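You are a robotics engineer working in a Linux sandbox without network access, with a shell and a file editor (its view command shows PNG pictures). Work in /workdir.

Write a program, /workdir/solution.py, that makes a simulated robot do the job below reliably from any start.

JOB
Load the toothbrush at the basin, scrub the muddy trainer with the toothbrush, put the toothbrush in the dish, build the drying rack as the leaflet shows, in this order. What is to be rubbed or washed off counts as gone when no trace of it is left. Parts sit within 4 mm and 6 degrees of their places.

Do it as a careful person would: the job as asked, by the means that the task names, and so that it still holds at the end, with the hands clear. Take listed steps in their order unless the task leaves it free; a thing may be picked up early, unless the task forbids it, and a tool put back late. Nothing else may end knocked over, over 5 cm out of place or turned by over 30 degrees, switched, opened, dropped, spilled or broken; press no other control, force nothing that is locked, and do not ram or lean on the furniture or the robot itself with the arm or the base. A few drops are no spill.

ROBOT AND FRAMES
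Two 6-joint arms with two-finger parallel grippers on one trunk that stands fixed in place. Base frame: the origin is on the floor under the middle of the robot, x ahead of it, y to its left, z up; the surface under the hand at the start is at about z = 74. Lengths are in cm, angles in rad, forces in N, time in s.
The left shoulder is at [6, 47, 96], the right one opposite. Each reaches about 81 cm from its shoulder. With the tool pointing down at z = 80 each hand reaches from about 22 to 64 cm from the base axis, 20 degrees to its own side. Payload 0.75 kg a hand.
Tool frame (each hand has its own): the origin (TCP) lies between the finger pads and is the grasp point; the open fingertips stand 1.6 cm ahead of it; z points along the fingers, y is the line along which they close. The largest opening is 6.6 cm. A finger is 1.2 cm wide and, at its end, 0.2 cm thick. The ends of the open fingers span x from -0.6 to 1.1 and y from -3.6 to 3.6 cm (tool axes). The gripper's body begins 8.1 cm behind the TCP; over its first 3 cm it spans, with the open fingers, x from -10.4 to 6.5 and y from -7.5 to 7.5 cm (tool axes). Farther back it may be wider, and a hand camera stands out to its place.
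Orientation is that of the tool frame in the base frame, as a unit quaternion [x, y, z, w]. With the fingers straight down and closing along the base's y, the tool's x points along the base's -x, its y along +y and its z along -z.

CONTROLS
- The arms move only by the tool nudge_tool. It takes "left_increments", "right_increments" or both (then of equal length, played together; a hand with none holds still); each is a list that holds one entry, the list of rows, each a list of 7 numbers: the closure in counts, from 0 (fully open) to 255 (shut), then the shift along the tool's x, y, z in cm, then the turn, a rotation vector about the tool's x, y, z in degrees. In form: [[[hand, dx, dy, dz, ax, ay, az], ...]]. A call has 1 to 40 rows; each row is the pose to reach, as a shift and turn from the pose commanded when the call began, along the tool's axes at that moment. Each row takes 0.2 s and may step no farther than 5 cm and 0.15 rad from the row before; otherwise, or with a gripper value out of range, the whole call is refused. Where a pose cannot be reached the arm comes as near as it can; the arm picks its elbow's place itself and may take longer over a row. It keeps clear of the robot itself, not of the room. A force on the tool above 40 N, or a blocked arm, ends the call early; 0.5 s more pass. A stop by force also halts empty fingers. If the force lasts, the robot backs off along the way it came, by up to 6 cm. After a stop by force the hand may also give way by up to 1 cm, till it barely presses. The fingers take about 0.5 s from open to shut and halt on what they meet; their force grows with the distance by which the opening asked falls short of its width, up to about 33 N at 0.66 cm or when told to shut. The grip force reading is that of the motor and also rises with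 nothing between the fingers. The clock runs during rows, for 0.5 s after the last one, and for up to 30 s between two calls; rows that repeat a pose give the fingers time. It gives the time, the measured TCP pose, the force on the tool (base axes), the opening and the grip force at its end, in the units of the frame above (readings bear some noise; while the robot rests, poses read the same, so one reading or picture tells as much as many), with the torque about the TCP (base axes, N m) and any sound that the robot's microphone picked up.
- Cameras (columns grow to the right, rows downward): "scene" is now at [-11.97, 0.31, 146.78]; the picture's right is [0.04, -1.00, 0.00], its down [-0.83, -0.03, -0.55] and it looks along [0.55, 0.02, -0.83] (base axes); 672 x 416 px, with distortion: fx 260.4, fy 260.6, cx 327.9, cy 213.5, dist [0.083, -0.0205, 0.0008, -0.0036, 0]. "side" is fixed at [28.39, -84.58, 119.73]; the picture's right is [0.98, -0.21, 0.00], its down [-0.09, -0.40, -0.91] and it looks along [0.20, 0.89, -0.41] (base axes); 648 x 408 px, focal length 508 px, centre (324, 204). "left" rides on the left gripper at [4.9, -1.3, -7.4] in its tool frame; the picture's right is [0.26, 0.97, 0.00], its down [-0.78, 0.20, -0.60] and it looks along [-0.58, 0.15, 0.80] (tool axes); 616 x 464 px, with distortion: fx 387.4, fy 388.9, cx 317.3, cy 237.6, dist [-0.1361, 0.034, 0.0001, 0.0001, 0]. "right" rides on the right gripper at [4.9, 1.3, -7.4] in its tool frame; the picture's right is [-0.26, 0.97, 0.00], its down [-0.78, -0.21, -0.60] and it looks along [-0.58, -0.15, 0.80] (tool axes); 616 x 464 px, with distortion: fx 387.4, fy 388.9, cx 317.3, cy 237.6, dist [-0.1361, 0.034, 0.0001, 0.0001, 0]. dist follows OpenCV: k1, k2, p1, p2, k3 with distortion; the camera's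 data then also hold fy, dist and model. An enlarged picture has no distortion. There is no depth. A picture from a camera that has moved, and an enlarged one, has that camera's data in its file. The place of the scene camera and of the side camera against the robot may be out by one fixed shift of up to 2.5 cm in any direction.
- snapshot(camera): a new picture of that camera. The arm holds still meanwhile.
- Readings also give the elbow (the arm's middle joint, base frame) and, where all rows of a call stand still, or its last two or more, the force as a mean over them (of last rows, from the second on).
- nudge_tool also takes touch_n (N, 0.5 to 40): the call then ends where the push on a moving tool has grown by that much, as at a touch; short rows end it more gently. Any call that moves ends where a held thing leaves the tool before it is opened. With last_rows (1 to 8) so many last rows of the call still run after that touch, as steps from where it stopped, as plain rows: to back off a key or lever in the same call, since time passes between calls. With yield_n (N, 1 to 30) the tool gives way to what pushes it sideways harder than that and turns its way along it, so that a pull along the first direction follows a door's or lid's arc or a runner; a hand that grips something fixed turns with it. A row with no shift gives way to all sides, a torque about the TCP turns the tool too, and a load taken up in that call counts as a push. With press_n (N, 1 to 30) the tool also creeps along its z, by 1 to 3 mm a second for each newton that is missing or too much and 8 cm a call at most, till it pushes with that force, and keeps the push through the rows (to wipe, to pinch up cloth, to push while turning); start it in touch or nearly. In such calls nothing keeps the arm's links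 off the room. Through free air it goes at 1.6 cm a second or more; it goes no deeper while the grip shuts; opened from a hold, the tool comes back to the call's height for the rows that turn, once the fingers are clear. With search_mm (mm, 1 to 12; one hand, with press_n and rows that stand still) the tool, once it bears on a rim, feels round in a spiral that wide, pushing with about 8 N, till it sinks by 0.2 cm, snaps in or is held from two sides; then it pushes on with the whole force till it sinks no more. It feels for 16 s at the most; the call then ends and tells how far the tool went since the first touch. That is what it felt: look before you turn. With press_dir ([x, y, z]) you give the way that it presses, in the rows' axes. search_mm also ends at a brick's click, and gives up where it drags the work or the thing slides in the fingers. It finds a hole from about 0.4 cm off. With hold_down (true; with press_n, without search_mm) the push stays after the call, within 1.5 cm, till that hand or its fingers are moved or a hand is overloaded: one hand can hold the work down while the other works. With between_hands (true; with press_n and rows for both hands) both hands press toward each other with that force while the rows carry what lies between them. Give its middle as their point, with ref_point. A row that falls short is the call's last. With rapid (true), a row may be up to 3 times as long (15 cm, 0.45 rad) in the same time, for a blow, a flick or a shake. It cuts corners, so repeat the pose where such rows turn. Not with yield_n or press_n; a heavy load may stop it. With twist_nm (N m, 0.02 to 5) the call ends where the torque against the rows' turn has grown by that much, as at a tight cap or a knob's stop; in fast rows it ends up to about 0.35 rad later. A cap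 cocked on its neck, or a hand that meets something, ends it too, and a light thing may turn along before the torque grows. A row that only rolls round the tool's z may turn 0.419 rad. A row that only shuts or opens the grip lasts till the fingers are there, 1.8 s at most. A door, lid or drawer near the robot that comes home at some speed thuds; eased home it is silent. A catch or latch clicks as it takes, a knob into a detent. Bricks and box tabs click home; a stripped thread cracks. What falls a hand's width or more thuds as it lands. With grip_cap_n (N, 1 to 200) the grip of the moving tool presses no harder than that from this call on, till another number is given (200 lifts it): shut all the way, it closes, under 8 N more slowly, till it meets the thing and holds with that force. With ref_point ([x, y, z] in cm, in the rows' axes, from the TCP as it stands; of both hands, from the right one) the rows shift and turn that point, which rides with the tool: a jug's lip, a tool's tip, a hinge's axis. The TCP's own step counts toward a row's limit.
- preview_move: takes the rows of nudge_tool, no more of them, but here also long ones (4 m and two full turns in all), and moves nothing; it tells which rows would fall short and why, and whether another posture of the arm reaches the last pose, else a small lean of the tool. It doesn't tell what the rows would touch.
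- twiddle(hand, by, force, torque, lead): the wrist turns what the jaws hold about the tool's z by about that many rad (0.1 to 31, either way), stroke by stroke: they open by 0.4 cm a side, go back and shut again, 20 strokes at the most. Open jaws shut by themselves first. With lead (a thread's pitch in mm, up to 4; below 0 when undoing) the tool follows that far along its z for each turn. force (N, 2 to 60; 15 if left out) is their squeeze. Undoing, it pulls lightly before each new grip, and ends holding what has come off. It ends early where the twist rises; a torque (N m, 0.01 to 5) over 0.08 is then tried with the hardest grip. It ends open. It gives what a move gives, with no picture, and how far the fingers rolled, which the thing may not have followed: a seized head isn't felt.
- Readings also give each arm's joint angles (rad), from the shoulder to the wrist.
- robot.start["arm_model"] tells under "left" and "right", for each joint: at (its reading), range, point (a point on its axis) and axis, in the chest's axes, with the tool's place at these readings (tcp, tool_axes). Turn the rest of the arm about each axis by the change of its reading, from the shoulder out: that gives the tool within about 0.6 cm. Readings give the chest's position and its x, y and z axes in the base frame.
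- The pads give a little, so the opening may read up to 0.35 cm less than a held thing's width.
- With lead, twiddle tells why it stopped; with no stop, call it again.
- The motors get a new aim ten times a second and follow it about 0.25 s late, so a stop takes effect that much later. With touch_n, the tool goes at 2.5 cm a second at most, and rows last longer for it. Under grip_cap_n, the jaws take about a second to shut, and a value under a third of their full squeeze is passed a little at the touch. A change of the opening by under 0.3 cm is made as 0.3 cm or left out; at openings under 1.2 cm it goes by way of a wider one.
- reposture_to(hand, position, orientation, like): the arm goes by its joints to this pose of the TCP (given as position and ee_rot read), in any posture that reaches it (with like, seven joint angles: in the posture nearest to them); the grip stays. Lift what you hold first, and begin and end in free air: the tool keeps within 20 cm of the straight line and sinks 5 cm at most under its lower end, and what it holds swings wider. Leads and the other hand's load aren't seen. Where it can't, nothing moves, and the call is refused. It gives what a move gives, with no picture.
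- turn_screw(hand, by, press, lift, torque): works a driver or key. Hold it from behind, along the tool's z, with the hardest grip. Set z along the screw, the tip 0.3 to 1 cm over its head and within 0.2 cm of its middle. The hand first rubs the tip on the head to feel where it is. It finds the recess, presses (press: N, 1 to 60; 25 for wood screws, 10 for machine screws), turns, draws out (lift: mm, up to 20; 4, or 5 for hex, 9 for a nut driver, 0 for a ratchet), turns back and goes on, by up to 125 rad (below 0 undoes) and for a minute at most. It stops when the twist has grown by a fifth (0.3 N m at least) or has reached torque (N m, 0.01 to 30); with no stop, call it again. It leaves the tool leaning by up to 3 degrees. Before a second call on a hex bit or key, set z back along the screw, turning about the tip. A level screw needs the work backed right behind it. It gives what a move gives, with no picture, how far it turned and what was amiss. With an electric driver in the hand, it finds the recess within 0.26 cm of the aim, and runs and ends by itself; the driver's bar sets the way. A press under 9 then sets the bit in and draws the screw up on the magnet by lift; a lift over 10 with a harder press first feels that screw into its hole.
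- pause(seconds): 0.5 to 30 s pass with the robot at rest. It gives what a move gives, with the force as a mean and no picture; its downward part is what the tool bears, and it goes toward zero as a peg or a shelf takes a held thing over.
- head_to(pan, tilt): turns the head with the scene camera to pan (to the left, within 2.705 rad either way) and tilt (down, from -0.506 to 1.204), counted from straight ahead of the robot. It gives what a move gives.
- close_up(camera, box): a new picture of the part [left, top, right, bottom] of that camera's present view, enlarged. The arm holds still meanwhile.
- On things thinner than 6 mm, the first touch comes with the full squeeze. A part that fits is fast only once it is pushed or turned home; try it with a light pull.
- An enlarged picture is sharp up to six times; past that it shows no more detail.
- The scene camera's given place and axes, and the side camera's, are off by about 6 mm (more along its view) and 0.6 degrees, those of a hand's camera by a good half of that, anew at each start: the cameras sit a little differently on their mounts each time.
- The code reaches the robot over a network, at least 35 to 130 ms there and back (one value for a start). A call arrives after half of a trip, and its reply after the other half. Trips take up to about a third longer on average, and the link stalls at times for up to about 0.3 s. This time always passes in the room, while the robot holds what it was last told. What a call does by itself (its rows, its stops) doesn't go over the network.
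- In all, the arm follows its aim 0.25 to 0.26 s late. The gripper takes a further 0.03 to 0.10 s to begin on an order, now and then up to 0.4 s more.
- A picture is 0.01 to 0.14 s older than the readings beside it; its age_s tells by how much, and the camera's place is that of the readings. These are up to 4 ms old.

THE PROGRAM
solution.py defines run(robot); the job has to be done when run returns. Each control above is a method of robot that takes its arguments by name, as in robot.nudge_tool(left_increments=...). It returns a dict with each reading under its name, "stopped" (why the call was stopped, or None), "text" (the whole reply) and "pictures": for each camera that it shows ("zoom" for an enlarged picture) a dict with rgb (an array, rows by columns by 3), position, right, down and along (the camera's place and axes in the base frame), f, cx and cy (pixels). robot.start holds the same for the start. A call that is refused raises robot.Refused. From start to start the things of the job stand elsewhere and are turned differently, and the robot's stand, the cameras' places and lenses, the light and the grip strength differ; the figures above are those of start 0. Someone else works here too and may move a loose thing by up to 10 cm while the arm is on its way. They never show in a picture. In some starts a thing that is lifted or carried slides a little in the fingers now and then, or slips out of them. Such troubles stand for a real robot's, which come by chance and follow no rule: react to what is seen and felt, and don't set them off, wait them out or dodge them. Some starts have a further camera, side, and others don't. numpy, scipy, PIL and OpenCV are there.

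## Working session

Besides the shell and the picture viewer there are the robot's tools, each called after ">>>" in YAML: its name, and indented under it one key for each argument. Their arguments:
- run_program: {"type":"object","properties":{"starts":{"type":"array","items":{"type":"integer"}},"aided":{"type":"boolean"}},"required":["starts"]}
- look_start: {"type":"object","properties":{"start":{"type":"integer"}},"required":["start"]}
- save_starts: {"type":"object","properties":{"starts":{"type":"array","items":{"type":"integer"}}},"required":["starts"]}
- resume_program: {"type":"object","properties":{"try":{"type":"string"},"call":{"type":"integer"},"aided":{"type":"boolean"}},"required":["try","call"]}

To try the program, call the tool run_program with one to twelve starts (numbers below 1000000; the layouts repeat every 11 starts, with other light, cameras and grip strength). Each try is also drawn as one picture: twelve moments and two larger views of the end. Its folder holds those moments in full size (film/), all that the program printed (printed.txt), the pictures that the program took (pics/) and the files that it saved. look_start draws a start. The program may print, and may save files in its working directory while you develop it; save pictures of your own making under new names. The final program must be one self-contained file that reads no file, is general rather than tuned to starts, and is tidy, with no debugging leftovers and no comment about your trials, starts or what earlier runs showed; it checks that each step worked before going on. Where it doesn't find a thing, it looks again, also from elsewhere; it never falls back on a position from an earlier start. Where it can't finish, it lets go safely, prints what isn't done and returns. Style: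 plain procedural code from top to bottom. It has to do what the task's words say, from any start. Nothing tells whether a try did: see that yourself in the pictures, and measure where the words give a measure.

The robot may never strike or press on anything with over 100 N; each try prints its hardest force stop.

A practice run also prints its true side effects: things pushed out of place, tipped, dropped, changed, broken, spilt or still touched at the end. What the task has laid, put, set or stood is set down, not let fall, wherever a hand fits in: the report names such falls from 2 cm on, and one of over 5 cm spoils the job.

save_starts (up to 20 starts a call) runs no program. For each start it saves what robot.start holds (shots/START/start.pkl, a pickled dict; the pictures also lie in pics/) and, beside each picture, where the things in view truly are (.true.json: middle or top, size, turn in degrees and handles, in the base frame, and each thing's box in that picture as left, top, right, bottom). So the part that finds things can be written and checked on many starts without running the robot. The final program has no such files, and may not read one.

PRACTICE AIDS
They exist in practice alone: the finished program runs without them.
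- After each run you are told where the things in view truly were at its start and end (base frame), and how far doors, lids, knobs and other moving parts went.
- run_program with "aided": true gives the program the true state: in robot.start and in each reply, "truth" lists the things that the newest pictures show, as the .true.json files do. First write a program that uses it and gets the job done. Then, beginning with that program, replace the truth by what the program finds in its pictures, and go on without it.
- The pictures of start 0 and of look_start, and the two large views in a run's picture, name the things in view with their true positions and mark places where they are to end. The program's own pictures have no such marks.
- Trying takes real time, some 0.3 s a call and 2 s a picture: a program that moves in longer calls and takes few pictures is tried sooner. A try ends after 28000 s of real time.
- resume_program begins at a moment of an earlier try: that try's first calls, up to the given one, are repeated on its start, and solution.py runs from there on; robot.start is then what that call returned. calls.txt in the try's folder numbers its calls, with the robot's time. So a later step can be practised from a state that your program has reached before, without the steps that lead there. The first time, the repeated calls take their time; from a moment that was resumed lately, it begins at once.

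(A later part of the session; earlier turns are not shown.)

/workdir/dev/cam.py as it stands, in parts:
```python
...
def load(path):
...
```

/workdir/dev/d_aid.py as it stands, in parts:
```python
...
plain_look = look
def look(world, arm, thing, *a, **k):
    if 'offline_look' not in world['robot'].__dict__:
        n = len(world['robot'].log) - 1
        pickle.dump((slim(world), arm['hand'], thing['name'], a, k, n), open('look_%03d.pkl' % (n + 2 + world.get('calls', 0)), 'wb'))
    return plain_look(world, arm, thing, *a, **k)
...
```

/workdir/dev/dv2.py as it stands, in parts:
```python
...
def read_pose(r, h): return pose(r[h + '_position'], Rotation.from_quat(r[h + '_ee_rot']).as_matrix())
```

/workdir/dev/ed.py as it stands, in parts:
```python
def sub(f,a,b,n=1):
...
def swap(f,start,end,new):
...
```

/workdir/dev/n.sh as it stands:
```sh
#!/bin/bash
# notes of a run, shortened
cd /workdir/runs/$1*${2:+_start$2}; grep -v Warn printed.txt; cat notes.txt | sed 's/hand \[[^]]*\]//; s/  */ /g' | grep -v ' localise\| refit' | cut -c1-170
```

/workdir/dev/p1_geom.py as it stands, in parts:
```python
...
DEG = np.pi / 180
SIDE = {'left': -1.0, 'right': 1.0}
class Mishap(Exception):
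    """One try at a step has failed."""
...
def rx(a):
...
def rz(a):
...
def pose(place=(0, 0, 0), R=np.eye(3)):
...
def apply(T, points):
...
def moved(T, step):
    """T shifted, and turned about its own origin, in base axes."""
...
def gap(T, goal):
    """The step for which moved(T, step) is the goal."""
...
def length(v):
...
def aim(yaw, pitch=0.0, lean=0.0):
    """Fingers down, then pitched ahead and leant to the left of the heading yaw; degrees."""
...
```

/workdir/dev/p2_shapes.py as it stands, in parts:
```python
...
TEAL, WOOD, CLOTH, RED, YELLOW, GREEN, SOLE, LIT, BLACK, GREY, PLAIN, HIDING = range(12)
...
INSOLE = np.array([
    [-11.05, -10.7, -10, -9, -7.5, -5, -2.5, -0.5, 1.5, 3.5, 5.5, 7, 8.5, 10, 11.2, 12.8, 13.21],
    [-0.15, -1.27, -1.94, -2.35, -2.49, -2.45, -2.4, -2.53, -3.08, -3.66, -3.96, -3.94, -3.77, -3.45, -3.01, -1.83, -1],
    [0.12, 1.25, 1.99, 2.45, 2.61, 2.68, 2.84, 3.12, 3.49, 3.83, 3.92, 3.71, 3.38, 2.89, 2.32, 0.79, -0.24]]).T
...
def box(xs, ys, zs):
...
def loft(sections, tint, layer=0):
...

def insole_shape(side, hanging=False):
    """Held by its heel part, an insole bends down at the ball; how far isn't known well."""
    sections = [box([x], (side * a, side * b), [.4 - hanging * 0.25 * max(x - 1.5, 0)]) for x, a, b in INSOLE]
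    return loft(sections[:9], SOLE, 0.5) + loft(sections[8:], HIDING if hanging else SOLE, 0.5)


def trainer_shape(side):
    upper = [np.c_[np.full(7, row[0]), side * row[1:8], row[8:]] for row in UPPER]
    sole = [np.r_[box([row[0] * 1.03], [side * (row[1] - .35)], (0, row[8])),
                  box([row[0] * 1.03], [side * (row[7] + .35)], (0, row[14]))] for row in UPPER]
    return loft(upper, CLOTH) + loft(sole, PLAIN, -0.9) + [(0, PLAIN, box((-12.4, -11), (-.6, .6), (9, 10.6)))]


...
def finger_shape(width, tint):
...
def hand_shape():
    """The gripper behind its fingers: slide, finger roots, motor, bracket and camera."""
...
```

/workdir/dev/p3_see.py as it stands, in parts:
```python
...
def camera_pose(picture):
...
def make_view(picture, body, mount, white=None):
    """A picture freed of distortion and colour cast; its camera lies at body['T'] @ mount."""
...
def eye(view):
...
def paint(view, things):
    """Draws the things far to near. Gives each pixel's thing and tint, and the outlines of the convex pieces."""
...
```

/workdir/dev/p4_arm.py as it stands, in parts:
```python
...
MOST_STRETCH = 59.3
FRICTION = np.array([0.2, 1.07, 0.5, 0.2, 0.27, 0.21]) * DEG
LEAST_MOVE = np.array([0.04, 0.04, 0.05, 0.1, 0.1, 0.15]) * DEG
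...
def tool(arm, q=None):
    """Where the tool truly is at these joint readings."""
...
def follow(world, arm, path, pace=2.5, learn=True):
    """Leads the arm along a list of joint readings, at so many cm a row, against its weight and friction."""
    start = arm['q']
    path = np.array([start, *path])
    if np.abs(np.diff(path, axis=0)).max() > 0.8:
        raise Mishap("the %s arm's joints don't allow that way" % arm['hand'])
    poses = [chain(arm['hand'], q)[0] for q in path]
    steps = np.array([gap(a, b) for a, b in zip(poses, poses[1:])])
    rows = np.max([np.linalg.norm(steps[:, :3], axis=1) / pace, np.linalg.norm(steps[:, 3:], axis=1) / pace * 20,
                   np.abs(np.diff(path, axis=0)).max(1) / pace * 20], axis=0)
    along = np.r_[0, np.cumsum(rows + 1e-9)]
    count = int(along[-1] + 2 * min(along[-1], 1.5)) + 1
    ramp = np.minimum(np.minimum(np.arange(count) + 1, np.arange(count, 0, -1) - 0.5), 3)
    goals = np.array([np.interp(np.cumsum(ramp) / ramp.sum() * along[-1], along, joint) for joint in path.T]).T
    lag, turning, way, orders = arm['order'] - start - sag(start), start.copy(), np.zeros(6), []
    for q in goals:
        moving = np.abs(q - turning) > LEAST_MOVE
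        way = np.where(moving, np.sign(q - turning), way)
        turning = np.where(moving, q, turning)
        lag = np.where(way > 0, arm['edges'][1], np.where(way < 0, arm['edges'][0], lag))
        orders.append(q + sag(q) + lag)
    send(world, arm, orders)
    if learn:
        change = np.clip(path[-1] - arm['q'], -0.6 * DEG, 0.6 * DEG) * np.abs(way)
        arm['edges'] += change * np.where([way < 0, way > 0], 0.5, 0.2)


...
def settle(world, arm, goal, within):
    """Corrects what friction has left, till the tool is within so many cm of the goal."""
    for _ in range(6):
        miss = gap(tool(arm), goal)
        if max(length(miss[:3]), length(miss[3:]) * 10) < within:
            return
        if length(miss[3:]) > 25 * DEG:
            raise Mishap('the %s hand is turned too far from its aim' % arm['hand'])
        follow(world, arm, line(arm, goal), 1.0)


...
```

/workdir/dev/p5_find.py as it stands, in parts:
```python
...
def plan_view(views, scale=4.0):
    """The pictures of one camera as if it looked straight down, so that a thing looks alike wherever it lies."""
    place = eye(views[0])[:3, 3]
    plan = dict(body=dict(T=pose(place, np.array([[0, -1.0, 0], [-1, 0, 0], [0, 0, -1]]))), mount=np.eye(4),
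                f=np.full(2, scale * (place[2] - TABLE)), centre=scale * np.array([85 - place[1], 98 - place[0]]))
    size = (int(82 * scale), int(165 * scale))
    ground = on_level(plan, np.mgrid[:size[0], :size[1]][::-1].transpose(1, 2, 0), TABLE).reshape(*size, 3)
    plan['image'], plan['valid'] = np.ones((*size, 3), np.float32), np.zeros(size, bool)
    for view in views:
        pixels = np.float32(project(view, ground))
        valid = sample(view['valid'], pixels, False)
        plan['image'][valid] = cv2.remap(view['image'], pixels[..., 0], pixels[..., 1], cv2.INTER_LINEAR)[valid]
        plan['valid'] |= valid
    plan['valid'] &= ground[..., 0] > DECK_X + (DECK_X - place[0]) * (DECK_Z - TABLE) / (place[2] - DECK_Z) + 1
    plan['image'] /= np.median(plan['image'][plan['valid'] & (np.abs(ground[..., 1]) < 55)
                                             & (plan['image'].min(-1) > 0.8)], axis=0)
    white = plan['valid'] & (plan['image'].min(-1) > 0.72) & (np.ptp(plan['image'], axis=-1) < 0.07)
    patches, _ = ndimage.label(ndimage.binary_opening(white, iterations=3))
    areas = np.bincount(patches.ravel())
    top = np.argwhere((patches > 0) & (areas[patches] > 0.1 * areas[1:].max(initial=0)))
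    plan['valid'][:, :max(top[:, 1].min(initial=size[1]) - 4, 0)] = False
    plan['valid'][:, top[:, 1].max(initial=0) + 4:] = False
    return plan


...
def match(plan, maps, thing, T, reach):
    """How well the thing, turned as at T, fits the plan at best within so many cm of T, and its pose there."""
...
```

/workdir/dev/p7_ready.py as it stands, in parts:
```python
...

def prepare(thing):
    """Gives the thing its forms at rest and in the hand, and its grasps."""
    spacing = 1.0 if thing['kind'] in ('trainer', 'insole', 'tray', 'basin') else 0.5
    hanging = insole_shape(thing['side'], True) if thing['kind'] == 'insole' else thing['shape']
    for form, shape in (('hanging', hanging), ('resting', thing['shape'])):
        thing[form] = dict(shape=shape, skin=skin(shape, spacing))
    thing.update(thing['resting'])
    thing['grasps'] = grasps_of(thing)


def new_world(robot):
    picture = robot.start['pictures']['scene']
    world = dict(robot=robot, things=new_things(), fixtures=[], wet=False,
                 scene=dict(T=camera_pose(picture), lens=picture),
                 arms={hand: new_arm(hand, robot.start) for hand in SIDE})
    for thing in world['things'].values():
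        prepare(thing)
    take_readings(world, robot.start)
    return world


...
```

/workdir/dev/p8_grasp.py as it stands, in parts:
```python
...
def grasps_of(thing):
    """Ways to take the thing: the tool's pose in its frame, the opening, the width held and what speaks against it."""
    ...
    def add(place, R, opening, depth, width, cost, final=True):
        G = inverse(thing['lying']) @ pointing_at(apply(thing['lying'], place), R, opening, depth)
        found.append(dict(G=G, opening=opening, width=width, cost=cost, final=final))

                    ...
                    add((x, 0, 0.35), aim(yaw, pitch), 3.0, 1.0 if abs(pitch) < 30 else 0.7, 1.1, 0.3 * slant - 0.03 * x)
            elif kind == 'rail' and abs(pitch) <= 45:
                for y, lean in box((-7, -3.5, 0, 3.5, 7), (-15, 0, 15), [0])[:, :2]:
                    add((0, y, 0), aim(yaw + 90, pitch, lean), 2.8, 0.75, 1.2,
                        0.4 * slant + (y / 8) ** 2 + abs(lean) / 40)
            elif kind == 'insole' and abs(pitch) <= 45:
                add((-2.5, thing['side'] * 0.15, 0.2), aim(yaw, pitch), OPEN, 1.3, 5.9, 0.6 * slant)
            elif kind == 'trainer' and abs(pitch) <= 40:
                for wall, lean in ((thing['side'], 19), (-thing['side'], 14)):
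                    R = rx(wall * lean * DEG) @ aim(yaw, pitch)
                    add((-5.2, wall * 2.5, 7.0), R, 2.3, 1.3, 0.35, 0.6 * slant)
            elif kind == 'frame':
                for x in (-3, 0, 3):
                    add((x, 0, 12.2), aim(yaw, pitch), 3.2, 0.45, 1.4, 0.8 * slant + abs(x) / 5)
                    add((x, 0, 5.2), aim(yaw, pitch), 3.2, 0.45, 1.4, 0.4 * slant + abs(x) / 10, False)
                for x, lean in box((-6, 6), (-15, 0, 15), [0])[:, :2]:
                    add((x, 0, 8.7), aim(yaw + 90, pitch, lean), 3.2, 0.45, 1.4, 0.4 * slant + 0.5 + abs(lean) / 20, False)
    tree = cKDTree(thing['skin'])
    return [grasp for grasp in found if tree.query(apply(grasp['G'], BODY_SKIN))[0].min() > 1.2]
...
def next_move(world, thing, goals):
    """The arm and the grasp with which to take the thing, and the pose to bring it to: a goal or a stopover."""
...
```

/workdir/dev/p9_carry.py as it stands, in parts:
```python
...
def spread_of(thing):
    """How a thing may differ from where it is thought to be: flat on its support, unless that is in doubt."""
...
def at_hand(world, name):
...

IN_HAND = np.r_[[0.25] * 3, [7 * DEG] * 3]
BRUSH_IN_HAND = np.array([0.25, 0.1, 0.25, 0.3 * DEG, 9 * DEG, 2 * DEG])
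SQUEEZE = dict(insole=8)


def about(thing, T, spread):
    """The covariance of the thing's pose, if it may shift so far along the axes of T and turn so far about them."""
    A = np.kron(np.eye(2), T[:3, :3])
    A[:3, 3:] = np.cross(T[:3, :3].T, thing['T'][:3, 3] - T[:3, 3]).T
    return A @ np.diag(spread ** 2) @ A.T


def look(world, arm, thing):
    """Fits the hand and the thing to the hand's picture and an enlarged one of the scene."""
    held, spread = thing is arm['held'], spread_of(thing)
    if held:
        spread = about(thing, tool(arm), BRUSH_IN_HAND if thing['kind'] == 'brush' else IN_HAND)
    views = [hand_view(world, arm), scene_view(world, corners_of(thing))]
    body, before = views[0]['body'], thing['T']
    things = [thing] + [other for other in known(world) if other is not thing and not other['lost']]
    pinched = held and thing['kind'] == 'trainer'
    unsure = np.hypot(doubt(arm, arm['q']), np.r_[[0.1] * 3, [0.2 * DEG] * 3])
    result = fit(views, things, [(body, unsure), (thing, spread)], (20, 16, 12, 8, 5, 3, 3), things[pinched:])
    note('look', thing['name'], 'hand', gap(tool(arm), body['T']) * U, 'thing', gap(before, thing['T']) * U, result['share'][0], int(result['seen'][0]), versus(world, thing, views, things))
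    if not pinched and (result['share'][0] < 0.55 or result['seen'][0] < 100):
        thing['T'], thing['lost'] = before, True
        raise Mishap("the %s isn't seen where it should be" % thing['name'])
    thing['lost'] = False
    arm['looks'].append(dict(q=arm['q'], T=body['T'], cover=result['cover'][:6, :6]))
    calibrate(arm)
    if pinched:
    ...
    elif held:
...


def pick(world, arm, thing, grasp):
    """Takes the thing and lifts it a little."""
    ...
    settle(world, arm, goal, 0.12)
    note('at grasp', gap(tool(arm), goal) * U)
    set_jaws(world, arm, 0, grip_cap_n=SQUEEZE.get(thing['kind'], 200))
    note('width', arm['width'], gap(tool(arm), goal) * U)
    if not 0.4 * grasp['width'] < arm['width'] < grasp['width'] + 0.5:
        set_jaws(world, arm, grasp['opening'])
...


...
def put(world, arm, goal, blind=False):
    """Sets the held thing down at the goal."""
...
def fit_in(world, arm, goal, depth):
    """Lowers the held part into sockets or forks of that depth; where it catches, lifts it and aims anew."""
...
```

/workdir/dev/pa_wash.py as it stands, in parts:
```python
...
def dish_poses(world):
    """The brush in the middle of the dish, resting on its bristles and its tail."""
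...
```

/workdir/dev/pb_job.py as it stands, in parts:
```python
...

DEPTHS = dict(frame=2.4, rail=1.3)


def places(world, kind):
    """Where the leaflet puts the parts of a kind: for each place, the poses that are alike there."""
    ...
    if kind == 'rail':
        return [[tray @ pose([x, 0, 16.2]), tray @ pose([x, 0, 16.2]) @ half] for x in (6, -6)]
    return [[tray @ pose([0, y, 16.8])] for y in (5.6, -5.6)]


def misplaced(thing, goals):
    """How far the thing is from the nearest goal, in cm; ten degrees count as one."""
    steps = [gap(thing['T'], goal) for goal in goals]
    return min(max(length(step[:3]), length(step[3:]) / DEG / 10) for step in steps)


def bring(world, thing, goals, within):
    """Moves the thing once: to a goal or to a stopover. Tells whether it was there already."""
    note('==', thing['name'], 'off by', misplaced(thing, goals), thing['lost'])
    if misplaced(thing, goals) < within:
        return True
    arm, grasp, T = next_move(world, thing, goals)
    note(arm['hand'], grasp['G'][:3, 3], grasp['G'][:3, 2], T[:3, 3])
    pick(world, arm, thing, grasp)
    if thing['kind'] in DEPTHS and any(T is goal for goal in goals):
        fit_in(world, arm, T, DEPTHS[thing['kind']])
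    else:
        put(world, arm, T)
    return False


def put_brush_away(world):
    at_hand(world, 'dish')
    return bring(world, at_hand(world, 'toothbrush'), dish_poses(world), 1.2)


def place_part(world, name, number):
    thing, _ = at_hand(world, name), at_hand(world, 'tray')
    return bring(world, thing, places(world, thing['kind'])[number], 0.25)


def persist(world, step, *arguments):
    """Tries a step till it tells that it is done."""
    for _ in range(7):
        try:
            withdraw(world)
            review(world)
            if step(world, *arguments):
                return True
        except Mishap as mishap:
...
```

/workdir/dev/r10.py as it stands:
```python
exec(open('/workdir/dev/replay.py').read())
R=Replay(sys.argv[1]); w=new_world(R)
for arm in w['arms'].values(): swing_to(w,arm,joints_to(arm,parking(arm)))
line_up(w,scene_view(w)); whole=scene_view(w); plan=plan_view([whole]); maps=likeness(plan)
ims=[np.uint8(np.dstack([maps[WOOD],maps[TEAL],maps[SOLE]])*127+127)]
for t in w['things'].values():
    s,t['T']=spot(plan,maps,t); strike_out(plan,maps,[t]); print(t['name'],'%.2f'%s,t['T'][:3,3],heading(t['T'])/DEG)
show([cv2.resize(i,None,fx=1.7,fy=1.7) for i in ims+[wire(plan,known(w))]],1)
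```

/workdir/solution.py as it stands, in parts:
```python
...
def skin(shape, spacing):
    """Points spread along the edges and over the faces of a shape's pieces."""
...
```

```bash
cd /workdir/runs; cat 023*/notes.txt 024*/notes.txt 025*/notes.txt | python3 -c "
import sys,re,numpy as np
d={}
for l in sys.stdin:
    m=re.match(r'\s*\d+ (at grasp|over|down|entered) \[([^\]]*)\]',l)
    if m: d.setdefault(m[1],[]).append([float(x) for x in m[2].split()])
np.set_printoptions(precision=2,suppress=True,linewidth=200)
for k,v in d.items():
    v=np.array(v); print(k,len(v)); print(' xy',np.sort(np.hypot(v[:,0],v[:,1]))); print(' z',np.sort(v[:,2]))
"; cd ../dev; ./n.sh 025 2 | grep -v "measure\|trainer\|tray" | sed -n '/saved w5/,$p' | cut -c1-150 | head -90
```

```text
at grasp 58
 xy [0.   0.01 0.01 0.02 0.02 0.02 0.02 0.03 0.03 0.03 0.04 0.04 0.04 0.04 0.04 0.04 0.04 0.04 0.05 0.06 0.06 0.06 0.06 0.06 0.06 0.06 0.06 0.06 0.06 0.07 0.07 0.07 0.07 0.07 0.07 0.07 0.07 0.07 0.08
 0.08 0.08 0.08 0.08 0.08 0.08 0.09 0.09 0.09 0.09 0.1  0.1  0.1  0.1  0.11 0.11 0.12 0.13 0.35]
 z [-0.48 -0.25 -0.13 -0.09 -0.09 -0.09 -0.07 -0.07 -0.05 -0.05 -0.05 -0.05 -0.04 -0.04 -0.04 -0.03 -0.03 -0.01 -0.01  0.    0.    0.    0.01  0.01  0.01  0.01  0.01  0.02  0.02  0.02  0.02  0.02  0.03
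  0.03  0.03  0.03  0.03  0.03  0.03  0.04  0.04  0.04  0.04  0.05  0.05  0.06  0.06  0.06  0.06  0.06  0.06  0.08  0.09  0.09  0.09  0.1   0.1   0.12]
down 51
 xy [0.01 0.01 0.02 0.02 0.02 0.03 0.03 0.04 0.04 0.04 0.05 0.05 0.05 0.06 0.06 0.06 0.07 0.07 0.09 0.09 0.09 0.1  0.11 0.11 0.11 0.12 0.13 0.13 0.13 0.13 0.13 0.13 0.14 0.14 0.15 0.16 0.16 0.17 0.17
 0.19 0.19 0.21 0.21 0.22 0.22 0.24 0.24 0.24 0.28 0.32 0.36]
 z [-0.22 -0.22 -0.16 -0.12 -0.11 -0.11 -0.09 -0.08 -0.07 -0.07 -0.06 -0.06 -0.06 -0.05 -0.04 -0.04 -0.03 -0.02 -0.02 -0.02 -0.02 -0.01 -0.01 -0.    0.02  0.02  0.04  0.05  0.05  0.05  0.06  0.06  0.06
  0.06  0.07  0.08  0.08  0.09  0.11  0.12  0.16  0.16  0.17  0.18  0.18  0.19  0.21  0.22  0.25  0.25  0.35]
over 13
 xy [0.01 0.02 0.03 0.04 0.04 0.04 0.07 0.1  0.12 0.16 0.16 0.17 0.19]
 z [1.42 1.57 1.61 1.63 1.71 1.87 1.9  2.65 2.69 2.74 2.74 2.75 2.94]
entered 13
 xy [0.02 0.05 0.07 0.08 0.08 0.08 0.09 0.1  0.1  0.11 0.12 0.14 0.17]
 z [0.03 0.54 0.6  0.62 0.75 0.84 0.85 1.6  1.63 1.66 1.66 1.81 1.84]
 360 saved w5 after call 198
 361 == frame1 off by 24.65 False
 361 move frame1 -1.50
 361 right [-0.89 1.27 12.2 ] [ 0.57 -0.82 -0. ] [ 42.34 -10.49 74.4 ]
 367 look frame1 thing [ 0.01 -0.01 -0. 0. 0. -0.02] 0.99 2367 #202 err [-0.02 -0.09 0. ] yaw -1.0/89.0 tilt 90.0/90
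 370 at grasp [ 0.01 -0.04 0.01 -0.17 0.1 -0. ]
 371 width 1.30 [ 0.04 -0.03 0.05 -0.16 -0.1 -0.2 ]
 374 look frame1 thing [-0.05 -0.04 0.03 0.29 -0. 0.22] 0.99 1923 #209 err [-0.06 -0.09 -0.03] yaw -0.9/33.0 tilt 89.7/90
 389 look frame1 thing [-0.1 0.03 0.09 0.04 0.47 0.53] 0.88 1994 #213 err [-0.06 0.02 0.04] yaw -179.2/-89.0 tilt 0.5/1
 394 look frame1 thing [ 0. -0.03 0.02 -0.12 0.03 -0.05] 0.89 1850 #219 err [-0.13 0.02 0.09] yaw -179.8/-90.0 tilt 0.6/1
 396 over [ 0.01 -0. 2.74 0.11 0.08 -0.01]
 399 look frame1 thing [ 0.01 -0.04 -0.01 -0.14 -0.02 0.01] 0.91 1785 #224 err [-0.08 -0.07 0.08] yaw -179.7/-90.0 tilt 0.4/0
 399 entered [-0.05 -0.02 1.63 -0.38 0.17 0.09] 1.66
 402 down [ 0.01 0.01 0.04 -0.25 0.11 0.23]
 418 == frame1 off by 0.09 False
 418 saved w6 after call 233
 418 == frame2 off by 24.46 False
 419 move frame2 -1.70
 419 left [-6.48 1.62 7.94] [ 0.26 -0.88 0.41] [53.14 27.87 74.6 ]
 426 look frame2 thing [-0.03 -0. 0. 0. 0. 0.07] 0.96 2065 #237 err [ 0.01 -0.07 0. ] yaw 7.2/97.0 tilt 90.0/90
 429 at grasp [-0.09 -0.04 -0.05 -0.04 0.23 0.14]
 430 width 1.36 [-0.15 0.06 -0.2 0.09 0.37 0.14]
 433 look frame2 thing [-0.67 0.21 0.72 1.3 -3.51 3.95] 0.98 1575 #244 err [-0.07 -0.08 0.11] yaw 11.3/-156.0 tilt 91.7/91
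 449 look frame2 thing [ 0.08 0.06 0.19 -3.37 3.12 1.36] 1.00 2790 #248 err [ 0.07 0. -0.04] yaw -118.6/44.0 tilt 88.7/88
 453 down [ 0.03 -0.01 -0.01 -0.08 0.04 0.12]
 463 == frame2 off by 16.23 False
 464 move frame2 -0.00
 464 left [ 0. 1.15 12.2 ] [ 0. -1. -0.] [42.24 15.91 74.4 ]
 469 look frame2 thing [ 0. -0.01 0. -0. 0. 0. ] 0.99 2476 #260 err [0. 0.02 0. ] yaw -119.9/-30.0 tilt 90.0/90
 472 at grasp [-0.06 0.04 -0.04 -0.2 -0.08 0.31]
 473 width 1.30 [-0.1 0.08 -0.09 -0.16 -0.06 0.26]
 476 look frame2 thing [ 0.07 -0.07 0.01 -0.34 0.3 0.07] 1.00 1853 #268 err [0.06 0.02 0.01] yaw -119.6/-96.0 tilt 89.7/90
 486 look frame2 thing [ 0.11 -0.14 0.01 -0.14 0.04 -0.49] 0.89 1976 #271 err [ 0.11 0.07 -0. ] yaw -0.5/90.0 tilt 0.1/0
 490 look frame2 thing [ 0.03 -0.02 0.02 -0.07 -0.03 0.04] 0.88 1993 #275 err [ 0.19 0.04 -0.03] yaw 0.3/91.0 tilt 0.2/0
 496 over [-0.15 -0.05 2.69 -0.22 0.36 -0.07]
 500 look frame2 thing [ 0.04 0.03 -0.04 0.03 -0.26 0.05] 0.88 1821 #284 err [ 0.21 0.04 -0.09] yaw 0.3/90.0 tilt 0.6/1
 500 entered [ 0.14 -0.02 1.66 0.25 -0.56 0.05] 1.74
 503 down [ 0.15 -0.08 -0.04 0.12 -0.35 -0.01]
 514 == frame2 off by 0.03 False
 514 saved w7 after call 292
 515 == rail2 off by 25.44 False
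 515 move rail2 -0.52
 515 right [-0.39 -0.72 1.26] [ 0.26 0.48 -0.84] [48.29 2.73 90.2 ]
 522 look rail2 thing [ 0. -0.01 -0. -0. -0. -0.02] 0.99 1131 #297 err [-0.03 0.07 -0. ] yaw 86.4/-3.0 tilt 0.0/0
 525 at grasp [-0.01 0.09 0.03 -0.08 0.03 0.04]
 526 width 1.08 [ 0.04 -0. 0.04 -0.13 -0.07 -0.06]
 529 look rail2 thing [-0.04 -0.01 0.06 0.85 -0.29 -7.36] 0.99 996 #304 err [-0.05 -0.01 0.02] yaw 79.0/-11.0 tilt 0.7/0
 539 look rail2 thing [-0.04 -0.07 -0.07 -0.11 2.04 -0.56] 0.94 1491 #307 err [-0.12 0.02 0.03] yaw -0.3/-90.0 tilt 2.0/1
 542 look rail2 thing [-0.01 0.02 0.03 -0.07 1.13 -0. ] 0.97 1489 #310 err [-0.13 0.05 0.05] yaw -0.0/-90.0 tilt 1.5/3
 548 over [ 0.02 -0. 1.87 0.09 0.06 0.06]
 552 look rail2 thing [-0.04 0.01 -0.11 -0.31 2.97 -0.36] 0.95 1467 #319 err [-0.12 -0.05 0. ] yaw -0.2/-90.0 tilt 3.3/4
 552 entered [-0.12 0.03 0.6 -0.23 3.27 -0.39] 0.71
 554 down [-0.21 0.03 0.02 -0.19 3.23 -0.41]
 566 == rail2 off by 0.08 False
 566 saved w8 after call 332
 566 == rail1 off by 29.35 False
 567 move rail1 -0.04
 567 right [-0. -0.23 0.85] [ 0. 0.26 -0.97] [36.29 2.68 90.2 ]
 575 look rail1 thing [-0.01 -0. -0. 0. -0. -0.01] 1.00 1541 #337 err [-0.04 0.04 0. ] yaw -89.0/1.0 tilt 0.0/0
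 578 at grasp [ 0.06 -0.06 0.04 -0.28 -0.13 0.06]
 579 width 1.06 [ 0.03 0.01 -0. -0.13 -0.05 0.11]
 582 look rail1 thing [ 0.08 -0.02 0.02 1.04 -0.08 -0.1 ] 0.99 1071 #344 err [-0.06 0.03 -0.04] yaw -89.4/1.0 tilt 0.9/0
 599 look rail1 thing [-0.03 -0.06 -0.05 0.17 -2.09 -0.06] 1.00 1793 #348 err [-0.01 -0.05 0.04] yaw -0.0/90.0 tilt 2.3/6
 603 look rail1 thing [-0.02 -0.02 -0.12 -0.25 2.49 0.06] 1.00 1800 #351 err [-0.06 0.04 0.06] yaw 0.7/91.0 tilt 2.6/4
 610 over [ 0. -0.07 1.61 -0.35 -0.04 0.05]
 613 look rail1 thing [ 0.03 0.01 0.18 0.28 -6.9 -0.05] 1.00 1748 #360 err [-0.07 -0.02 0.05] yaw 0.1/90.0 tilt 7.0/6
 613 entered [ 0.13 0.11 0.85 0.35 -6.98 -0.12] 1.04
 617 look rail1 thing [ 0.01 0.02 0.03 0.04 -1.8 -0.06] 1.00 1763 #363 err [-0.06 -0.06 0.01] yaw -0.0/90.0 tilt 8.6/6
 622 look rail1 thing [-0.05 -0.01 -0.1 -0.28 1.57 0.12] 1.00 1909 #367 err [-0.03 -0.05 0. ] yaw 0.4/90.0 tilt 1.7/3
 628 over [ 0. 0.04 1.63 0.05 -0.12 0.01]
 632 look rail1 thing [-0.01 0.01 0.05 0.41 -0.27 0.02] 1.00 1795 #376 err [ 0.01 -0.04 0.03] yaw 0.2/90.0 tilt 0.3/1
 632 entered [ 0.01 -0.02 0.03 0.26 0.08 -0.08] 0.10
 634 down [ 0. 0.17 0.02 0.91 0.05 -0.18]
 648 == rail1 off by 0.04 False
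 648 saved w9 after call 388
 649 == left insole off by 44.67 False
 649 move left insole -0.97
 649 right [-2.57 0.15 0.6 ] [ 0.17 0. -0.98] [42.31 -3.3 90.8 ]
 653 look left insole thing [-0.01 -0. 0. -0. 0. 0. ] 1.00 1754 #392 err [-0.15 0.12 -0. ] yaw 22.4/22.0 tilt 0.0/0
 656 at grasp [-0.05 -0.06 -0.07 -0.12 0.34 0.13]
 657 width 5.92 [-0.09 0.01 -0.13 -0.06 0.51 0.48]
 662 look left insole thing [-0. -0.05 0.01 -0.14 0.13 -0.48] 1.00 898 #400 err [-0.25 0.13 -0.01] yaw 22.0/22.0 tilt 0.2/0
 670 look left insole thing [ 0.11 0. 0.12 -0.76 -1.07 0.53] 0.99 950 #403 err [-0.16 0.11 0.07] yaw 0.8/0.0 tilt 1.8/1
 685 down [ 0.12 -0.02 0.18 0.1 -0.05 -0.09]
 698 == left insole off by 11.66 False
 698 move left insole -0.15
 698 left [-2.71 0.15 0.65] [ 0.42 0. -0.91] [42.27 8.3 90.8 ]
 703 look left insole thing [-0. -0.04 0. 0. 0. -0.26] 0.88 1109 #425 err [-0.1 0.14 0. ] yaw -0.4/0.0 tilt 0.0/0
 706 at grasp [ 0. -0. 0.03 0.01 -0.1 -0.07]
 708 width 5.92 [ 0.05 -0.02 0.04 -0.11 -0.12 -0.08]
```

```bash
cd /workdir/dev; for s in 2 3; do ./n.sh 025 $s | grep "rail" | grep -v "move\|==" | sed 's/thing \[[^]]*\]//' | sed -n '/look rail/,$p' | awk '{print $1,$2,$3,$NF, $(NF-2)}' | tr '\n' ';' ; echo; echo; done; ./n.sh 025 3 | sed -n '/saved w7/,/saved w9/p' | grep -v "measure [tlf]\|trainer"
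```

```text
522 look rail2 0.0/0 86.4/-3.0;529 look rail2 0.7/0 79.0/-11.0;539 look rail2 2.0/1 -0.3/-90.0;542 look rail2 1.5/3 -0.0/-90.0;552 look rail2 3.3/4 -0.2/-90.0;566 measure rail2 0.0/5 0.3/-90.0;575 look rail1 0.0/0 -89.0/1.0;582 look rail1 0.9/0 -89.4/1.0;599 look rail1 2.3/6 -0.0/90.0;603 look rail1 2.6/4 0.7/91.0;613 look rail1 7.0/6 0.1/90.0;617 look rail1 8.6/6 -0.0/90.0;622 look rail1 1.7/3 0.4/90.0;632 look rail1 0.3/1 0.2/90.0;648 measure rail1 0.0/1 -0.0/90.0;696 measure rail1 0.0/9 0.1/90.0;697 measure rail2 0.0/9 0.2/-90.0;742 measure rail1 0.0/9 0.2/90.0;742 measure rail2 0.0/4 0.2/-90.0;802 measure rail1 0.0/9 0.2/90.0;803 measure rail2 0.0/9 0.1/-90.0;

546 look rail2 0.0/0 -87.4/3.0;554 look rail2 1.2/0 -87.9/2.0;567 look rail2 0.7/1 -0.0/90.0;571 look rail2 1.2/1 -0.2/90.0;581 look rail2 1.7/2 -0.1/90.0;595 measure rail2 0.0/9 0.0/90.0;602 look rail1 0.0/0 -88.6/2.0;610 look rail1 2.1/0 -88.7/2.0;620 look rail1 1.6/1 -0.2/90.0;624 look rail1 0.2/0 -0.1/90.0;633 look rail1 2.0/1 -0.2/90.0;649 measure rail1 0.0/1 -0.1/90.0;701 measure rail1 0.0/0 -0.1/90.0;702 measure rail2 0.0/9 -0.0/90.0;745 measure rail1 0.0/9 -0.1/90.0;746 measure rail2 0.0/9 -0.0/90.0;790 measure rail1 0.0/9 -0.0/90.0;791 measure rail2 0.0/9 -0.0/90.0;

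 539 saved w7 after call 309
 540 == rail2 off by 26.21 False
 540 move rail2 -0.33
 540 right [-0. -0.88 0.88] [ 0. 0.71 -0.71] [48.8 4.7 90.2]
 546 look rail2 thing [ 0. -0.02 -0. -0. 0. 0.03] 0.96 1124 #313 err [ 0.02 0.01 -0. ] yaw -87.4/3.0 tilt 0.0/0
 549 at grasp [ 0.09 0.05 0.06 0.08 -0.17 0.06]
 550 width 1.04 [-0.04 -0.15 -0.16 -0.29 0.15 -0.13]
 554 look rail2 thing [ 0.1 0.17 0.19 1.18 -0.17 -0. ] 0.99 1070 #320 err [-0. 0.04 -0.02] yaw -87.9/2.0 tilt 1.2/0
 567 look rail2 thing [-0.02 0.14 -0. 0.87 0.04 0.06] 1.00 1528 #324 err [-0.1 -0.03 0.02] yaw -0.0/90.0 tilt 0.7/1
 571 look rail2 thing [-0.02 0.01 0.03 -0.17 1.02 -0.22] 1.00 1509 #327 err [-0.02 -0.11 0.01] yaw -0.2/90.0 tilt 1.2/1
 577 over [ 0.01 0.12 1.9 0.24 -0.15 0.23]
 581 look rail2 thing [ 0.01 -0.01 0.02 0.03 1.78 -0.11] 1.00 1494 #336 err [-0.07 -0.08 0.05] yaw -0.1/90.0 tilt 1.7/2
 581 entered [ 0.03 -0.08 0.75 0.24 1.66 -0.08] 0.83
 583 down [ 0.07 -0.11 0.16 0.16 1.72 -0.31]
 595 measure rail2 [-0.05 -0.12 0. 0. -0. 0.07] 1.00 1339 #348 err [-0.05 -0.12 -0. ] yaw 0.0/90.0 tilt 0.0/9
 595 == rail2 off by 0.13 False
 595 saved w8 after call 348
 596 == rail1 off by 29.63 False
 597 move rail1 -0.06
 597 right [-0. -0.36 0.99] [ 0. 0.34 -0.94] [36.8 4.7 90.2]
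 602 look rail1 thing [-0. -0.01 0. 0. 0. -0.07] 0.99 1367 #352 err [-0.11 0.05 0. ] yaw -88.6/2.0 tilt 0.0/0
 606 at grasp [ 0.01 -0.02 -0.03 -0.09 -0.01 -0.04]
 607 width 1.04 [-0.02 -0.05 -0.11 -0.08 0.04 -0.09]
 610 look rail1 thing [-0.01 0.08 0.09 1.92 0.12 -0.03] 0.99 1077 #359 err [-0.12 0.05 0.04] yaw -88.7/2.0 tilt 2.1/0
 620 look rail1 thing [ 0. 0.07 0.06 0.42 -1.76 -0.09] 0.98 1670 #362 err [-0.13 -0.06 0.04] yaw -0.2/90.0 tilt 1.6/1
 624 look rail1 thing [-0.02 0.01 -0.01 -0.16 -0.05 -0.09] 0.99 1675 #365 err [-0.05 0. 0.03] yaw -0.1/90.0 tilt 0.2/0
 629 over [-0. -0.1 1.57 -0.12 -0. -0.2 ]
 633 look rail1 thing [-0. 0.02 0.01 -0.03 2.12 -0. ] 0.99 1649 #374 err [-0.05 -0.01 0.04] yaw -0.2/90.0 tilt 2.0/1
 633 entered [-0.05 0.09 0.84 0.25 2. -0.16] 0.94
 636 down [ 0. 0.24 0.08 0.64 1.92 -0.21]
 649 measure rail1 [ 0.05 0.17 0. 0. 0. -0.12] 1.00 1342 #386 err [-0.05 -0.03 0. ] yaw -0.1/90.0 tilt 0.0/1
 649 == rail1 off by 0.18 False
 649 saved w9 after call 386
```

```bash
cd /workdir/dev; python3 - <<'E'
from ed import *
swap('p2_shapes.py',"def insole_shape(side, hanging=False):","def trainer_shape",'''def insole_shape(side, ball=0.0, toe=0.0):
    """The insole, sloping down from its ball and from its toe on. A hanging forefoot is too limp to go by."""
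    sections = [box([x], (side * a, side * b), [.4 - ball * max(x - 1.5, 0) - toe * max(x - 7, 0)]) for x, a, b in INSOLE]
    return loft(sections[:9], SOLE, 0.5) + loft(sections[8:], HIDING if ball else SOLE, 0.5)


''')
swap('p7_ready.py',"def prepare(thing):","def new_world",'''def prepare(thing):
    """Gives the thing its grasps, and its forms as found, in the hand and as laid down."""
    spacing = 1.0 if thing['kind'] in ('trainer', 'insole', 'tray', 'basin') else 0.5
    thing['skin'] = skin(thing['shape'], spacing)
    thing['grasps'] = grasps_of(thing)
    for form, slopes in (('hanging', (0.24, 0.055)), ('resting', (0, 0.055))):
        shape = insole_shape(thing['side'], *slopes) if thing['kind'] == 'insole' else thing['shape']
        thing[form] = dict(shape=shape, skin=skin(shape, spacing))


''')
sub('p8_grasp.py',"""                for wall, lean in ((thing['side'], 19), (-thing['side'], 14)):
                    R = rx(wall * lean * DEG) @ aim(yaw, pitch)
                    add((-5.2, wall * 2.5, 7.0), R, 2.3, 1.3, 0.35, 0.6 * slant)""",
"""                for wall, lean, flare, cost in ((thing['side'], 19, 2.6, 0), (-thing['side'], 14, 1, 0.3)):
                    R = rz(wall * flare * DEG) @ rx(wall * lean * DEG) @ aim(yaw, pitch)
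                    add((-5.2, wall * 2.5, 7.0), R, 2.5, 1.3, 0.35, 0.6 * slant + cost)""")
sub('p8_grasp.py',"cost=cost, final=final))","cost=cost, final=final, drift=np.zeros(6)))")
# in-hand priors
sub('p9_carry.py',"""IN_HAND = np.r_[[0.25] * 3, [7 * DEG] * 3]
BRUSH_IN_HAND = np.array([0.25, 0.1, 0.25, 0.3 * DEG, 9 * DEG, 2 * DEG])
""","""# How far a thing may shift in the fingers (cm) and turn there (degrees), in its own axes.
IN_HAND = dict(brush=(.25, .1, .25, .5, 9, 2), rail=(.25, .25, .25, 7, .5, 7), frame=(.25, .25, .25, 7, 7, 7),
               insole=(.25, .2, .25, 4, 7, 3), trainer=(0, 0, 0, 0, 0, 0))
""")
swap('p9_carry.py',"def about(","def look(",'''def play(arm):
    """The covariance of the held thing's pose."""
    T, spread = arm['held']['T'], IN_HAND[arm['held']['kind']] * np.r_[[1] * 3, [DEG] * 3]
    A = np.kron(np.eye(2), T[:3, :3])
    A[:3, 3:] = np.cross(T[:3, :3].T, T[:3, 3] - tool(arm)[:3, 3]).T
    return A @ np.diag(spread ** 2) @ A.T


''')
sub('p9_carry.py',"""    held, spread = thing is arm['held'], spread_of(thing)
    if held:
        spread = about(thing, tool(arm), BRUSH_IN_HAND if thing['kind'] == 'brush' else IN_HAND)
""","""    held = thing is arm['held']
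    spread = play(arm) if held else spread_of(thing)
""")
sub('p9_carry.py',"""    note('at grasp', gap(tool(arm), goal) * U)
""","""    note('at grasp', gap(tool(arm), goal) * U)
    if length(gap(tool(arm), goal)[:3]) > 0.35:
        raise Mishap("the fingers don't get round the %s" % thing['name'])
""")
# friction
sub('p4_arm.py',"FRICTION = np.array([0.2, 1.07, 0.5, 0.2, 0.27, 0.21]) * DEG","FRICTION = np.array([0.14, 1.1, 0.4, 0.16, 0.25, 0.18]) * DEG")
sub('p4_arm.py',"""        arm['edges'] += change * np.where([way < 0, way > 0], 0.5, 0.2)
""","""        arm['edges'] += change * np.where([way < 0, way > 0], 0.5, 0.2) + 0.04 * ([-FRICTION, FRICTION] - arm['edges'])
""")
sub('p4_arm.py',"for _ in range(6):\n        miss","for _ in range(8):\n        miss")
# table limits
swap('p5_find.py',"    patches, _ = ndimage.label(","    return plan",'''    white = ndimage.binary_opening(white & (ground[..., 0] < 70), iterations=3)
    top = np.nonzero(white.sum(0) > 20 * scale)[0]
    plan['valid'][:, :max(top.min(initial=size[1]) - 4, 0)] = False
    plan['valid'][:, top.max(initial=0) + 4:] = False
''')
sub('pb_job.py',"pose([0, y, 16.8])","pose([0.05, y, 16.8])")
swap('pb_job.py',"def misplaced(","def persist(",'''def misplaced(thing, goals):
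    """How far the thing is from the nearest goal, in cm; fifteen degrees count as one."""
    marks = np.array([[0, 0, 0], MIDDLES.get(thing['kind'], (0, 0, 0))])
    return min(max(np.linalg.norm(apply(thing['T'], marks) - apply(goal, marks), axis=1).max(),
                   length(gap(thing['T'], goal)[3:]) / DEG / 15) for goal in goals)


def bring(world, thing, goals, within):
    """Moves the thing once: to a goal or to a stopover. Tells whether it was there already."""
    note('==', thing['name'], 'off by', misplaced(thing, goals), thing['lost'], gap(goals[0], thing['T']) * U)
    if misplaced(thing, goals) < within:
        return True
    arm, grasp, T = next_move(world, thing, goals)
    note(arm['hand'], grasp['G'][:3, 3], grasp['G'][:3, 2], T[:3, 3], grasp['drift'] * U)
    final = any(T is goal for goal in goals)
    if final and thing.pop('left by', None) is grasp and misplaced(thing, goals) < 0.7:
        grasp['drift'] += 0.4 * gap(T, thing['T']) * (1, 1, 0, 0, 0, 1)
    pick(world, arm, thing, grasp)
    if final and thing['kind'] in DEPTHS:
        fit_in(world, arm, T, DEPTHS[thing['kind']])
    else:
        put(world, arm, moved(T, -final * grasp['drift']))
        thing['left by'] = grasp if final else None
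    return False


def put_brush_away(world):
    at_hand(world, 'dish')
    return bring(world, at_hand(world, 'toothbrush'), dish_poses(world), 1.2)


def place_part(world, name, number):
    thing, _ = at_hand(world, name), at_hand(world, 'tray')
    thing['tries'] = thing.get('tries', 0) + 1
    within = 0.3 if thing['kind'] in DEPTHS else min(0.18 + 0.02 * thing['tries'], 0.34)
    return bring(world, thing, places(world, thing['kind'])[number], within)


''')
sub('pb_job.py',"DEPTHS = dict(frame=2.4, rail=1.3)\n","DEPTHS = dict(frame=2.4, rail=1.3)\nMIDDLES = dict(frame=(0, 0, 8.25), insole=(-4.85, 0, 0))\n")
sub('pb_job.py',"for _ in range(7):","for _ in range(10):")
E
./build.sh d_aid.py t_dev.py; cat > t_spot.py <<'E'
exec(open('/workdir/dev/dv2.py').read())
import os
def note(*a): pass
for s in sorted(map(int,os.listdir('../shots'))):
    st=pickle.load(open('../shots/%d/start.pkl'%s,'rb')); p=st['pictures']['scene']; body=dict(T=camera_pose(p)); v=make_view(p,body,np.eye(4))
    arms=[dict(T=read_pose(st,h),shape=[(3,HIDING,p*1.1) for _,_,p in hand_shape()+finger_shape(6.6,HIDING)]) for h in SIDE]
    v['valid']&=paint(v,arms)[0]<0
    pl=plan_view([v]); c=np.nonzero(pl['valid'].any(0))[0]; print(s,85-c.min()/4,85-c.max()/4,(c.max()-c.min())/4,end=' | ')
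E
python3 t_spot.py; python3 r10.py 025_start4 | grep rail
```

```text
1816 ../solution.py
0 80.5 -62.25 142.75 | 1 73.0 -69.0 142.0 | 2 75.5 -68.0 143.5 | 3 77.25 -66.75 144.0 | 4 81.0 -54.0 135.0 | 5 62.0 -79.75 141.75 | 6 78.75 -65.0 143.75 | 7 71.75 -71.25 143.0 | 8 76.5 -67.5 144.0 | 9 71.25 -73.75 145.0 | 10 72.25 -69.5 141.75 | rail1 0.57 [ 36.17 -14.57  74.9 ] -91.0
rail2 0.62 [ 41.85 -45.94  74.9 ] 81.0
```

```bash
cd /workdir; rm -rf runs/0{13,14,15,16,17,18,19,20,22}_*/log.pkl runs/0{13,14,15,16,17,18,19,20,22}_*/look_*; df -h . | tail -1
```

```text
/dev/vda        252G  3.8G   78G   5% /
```

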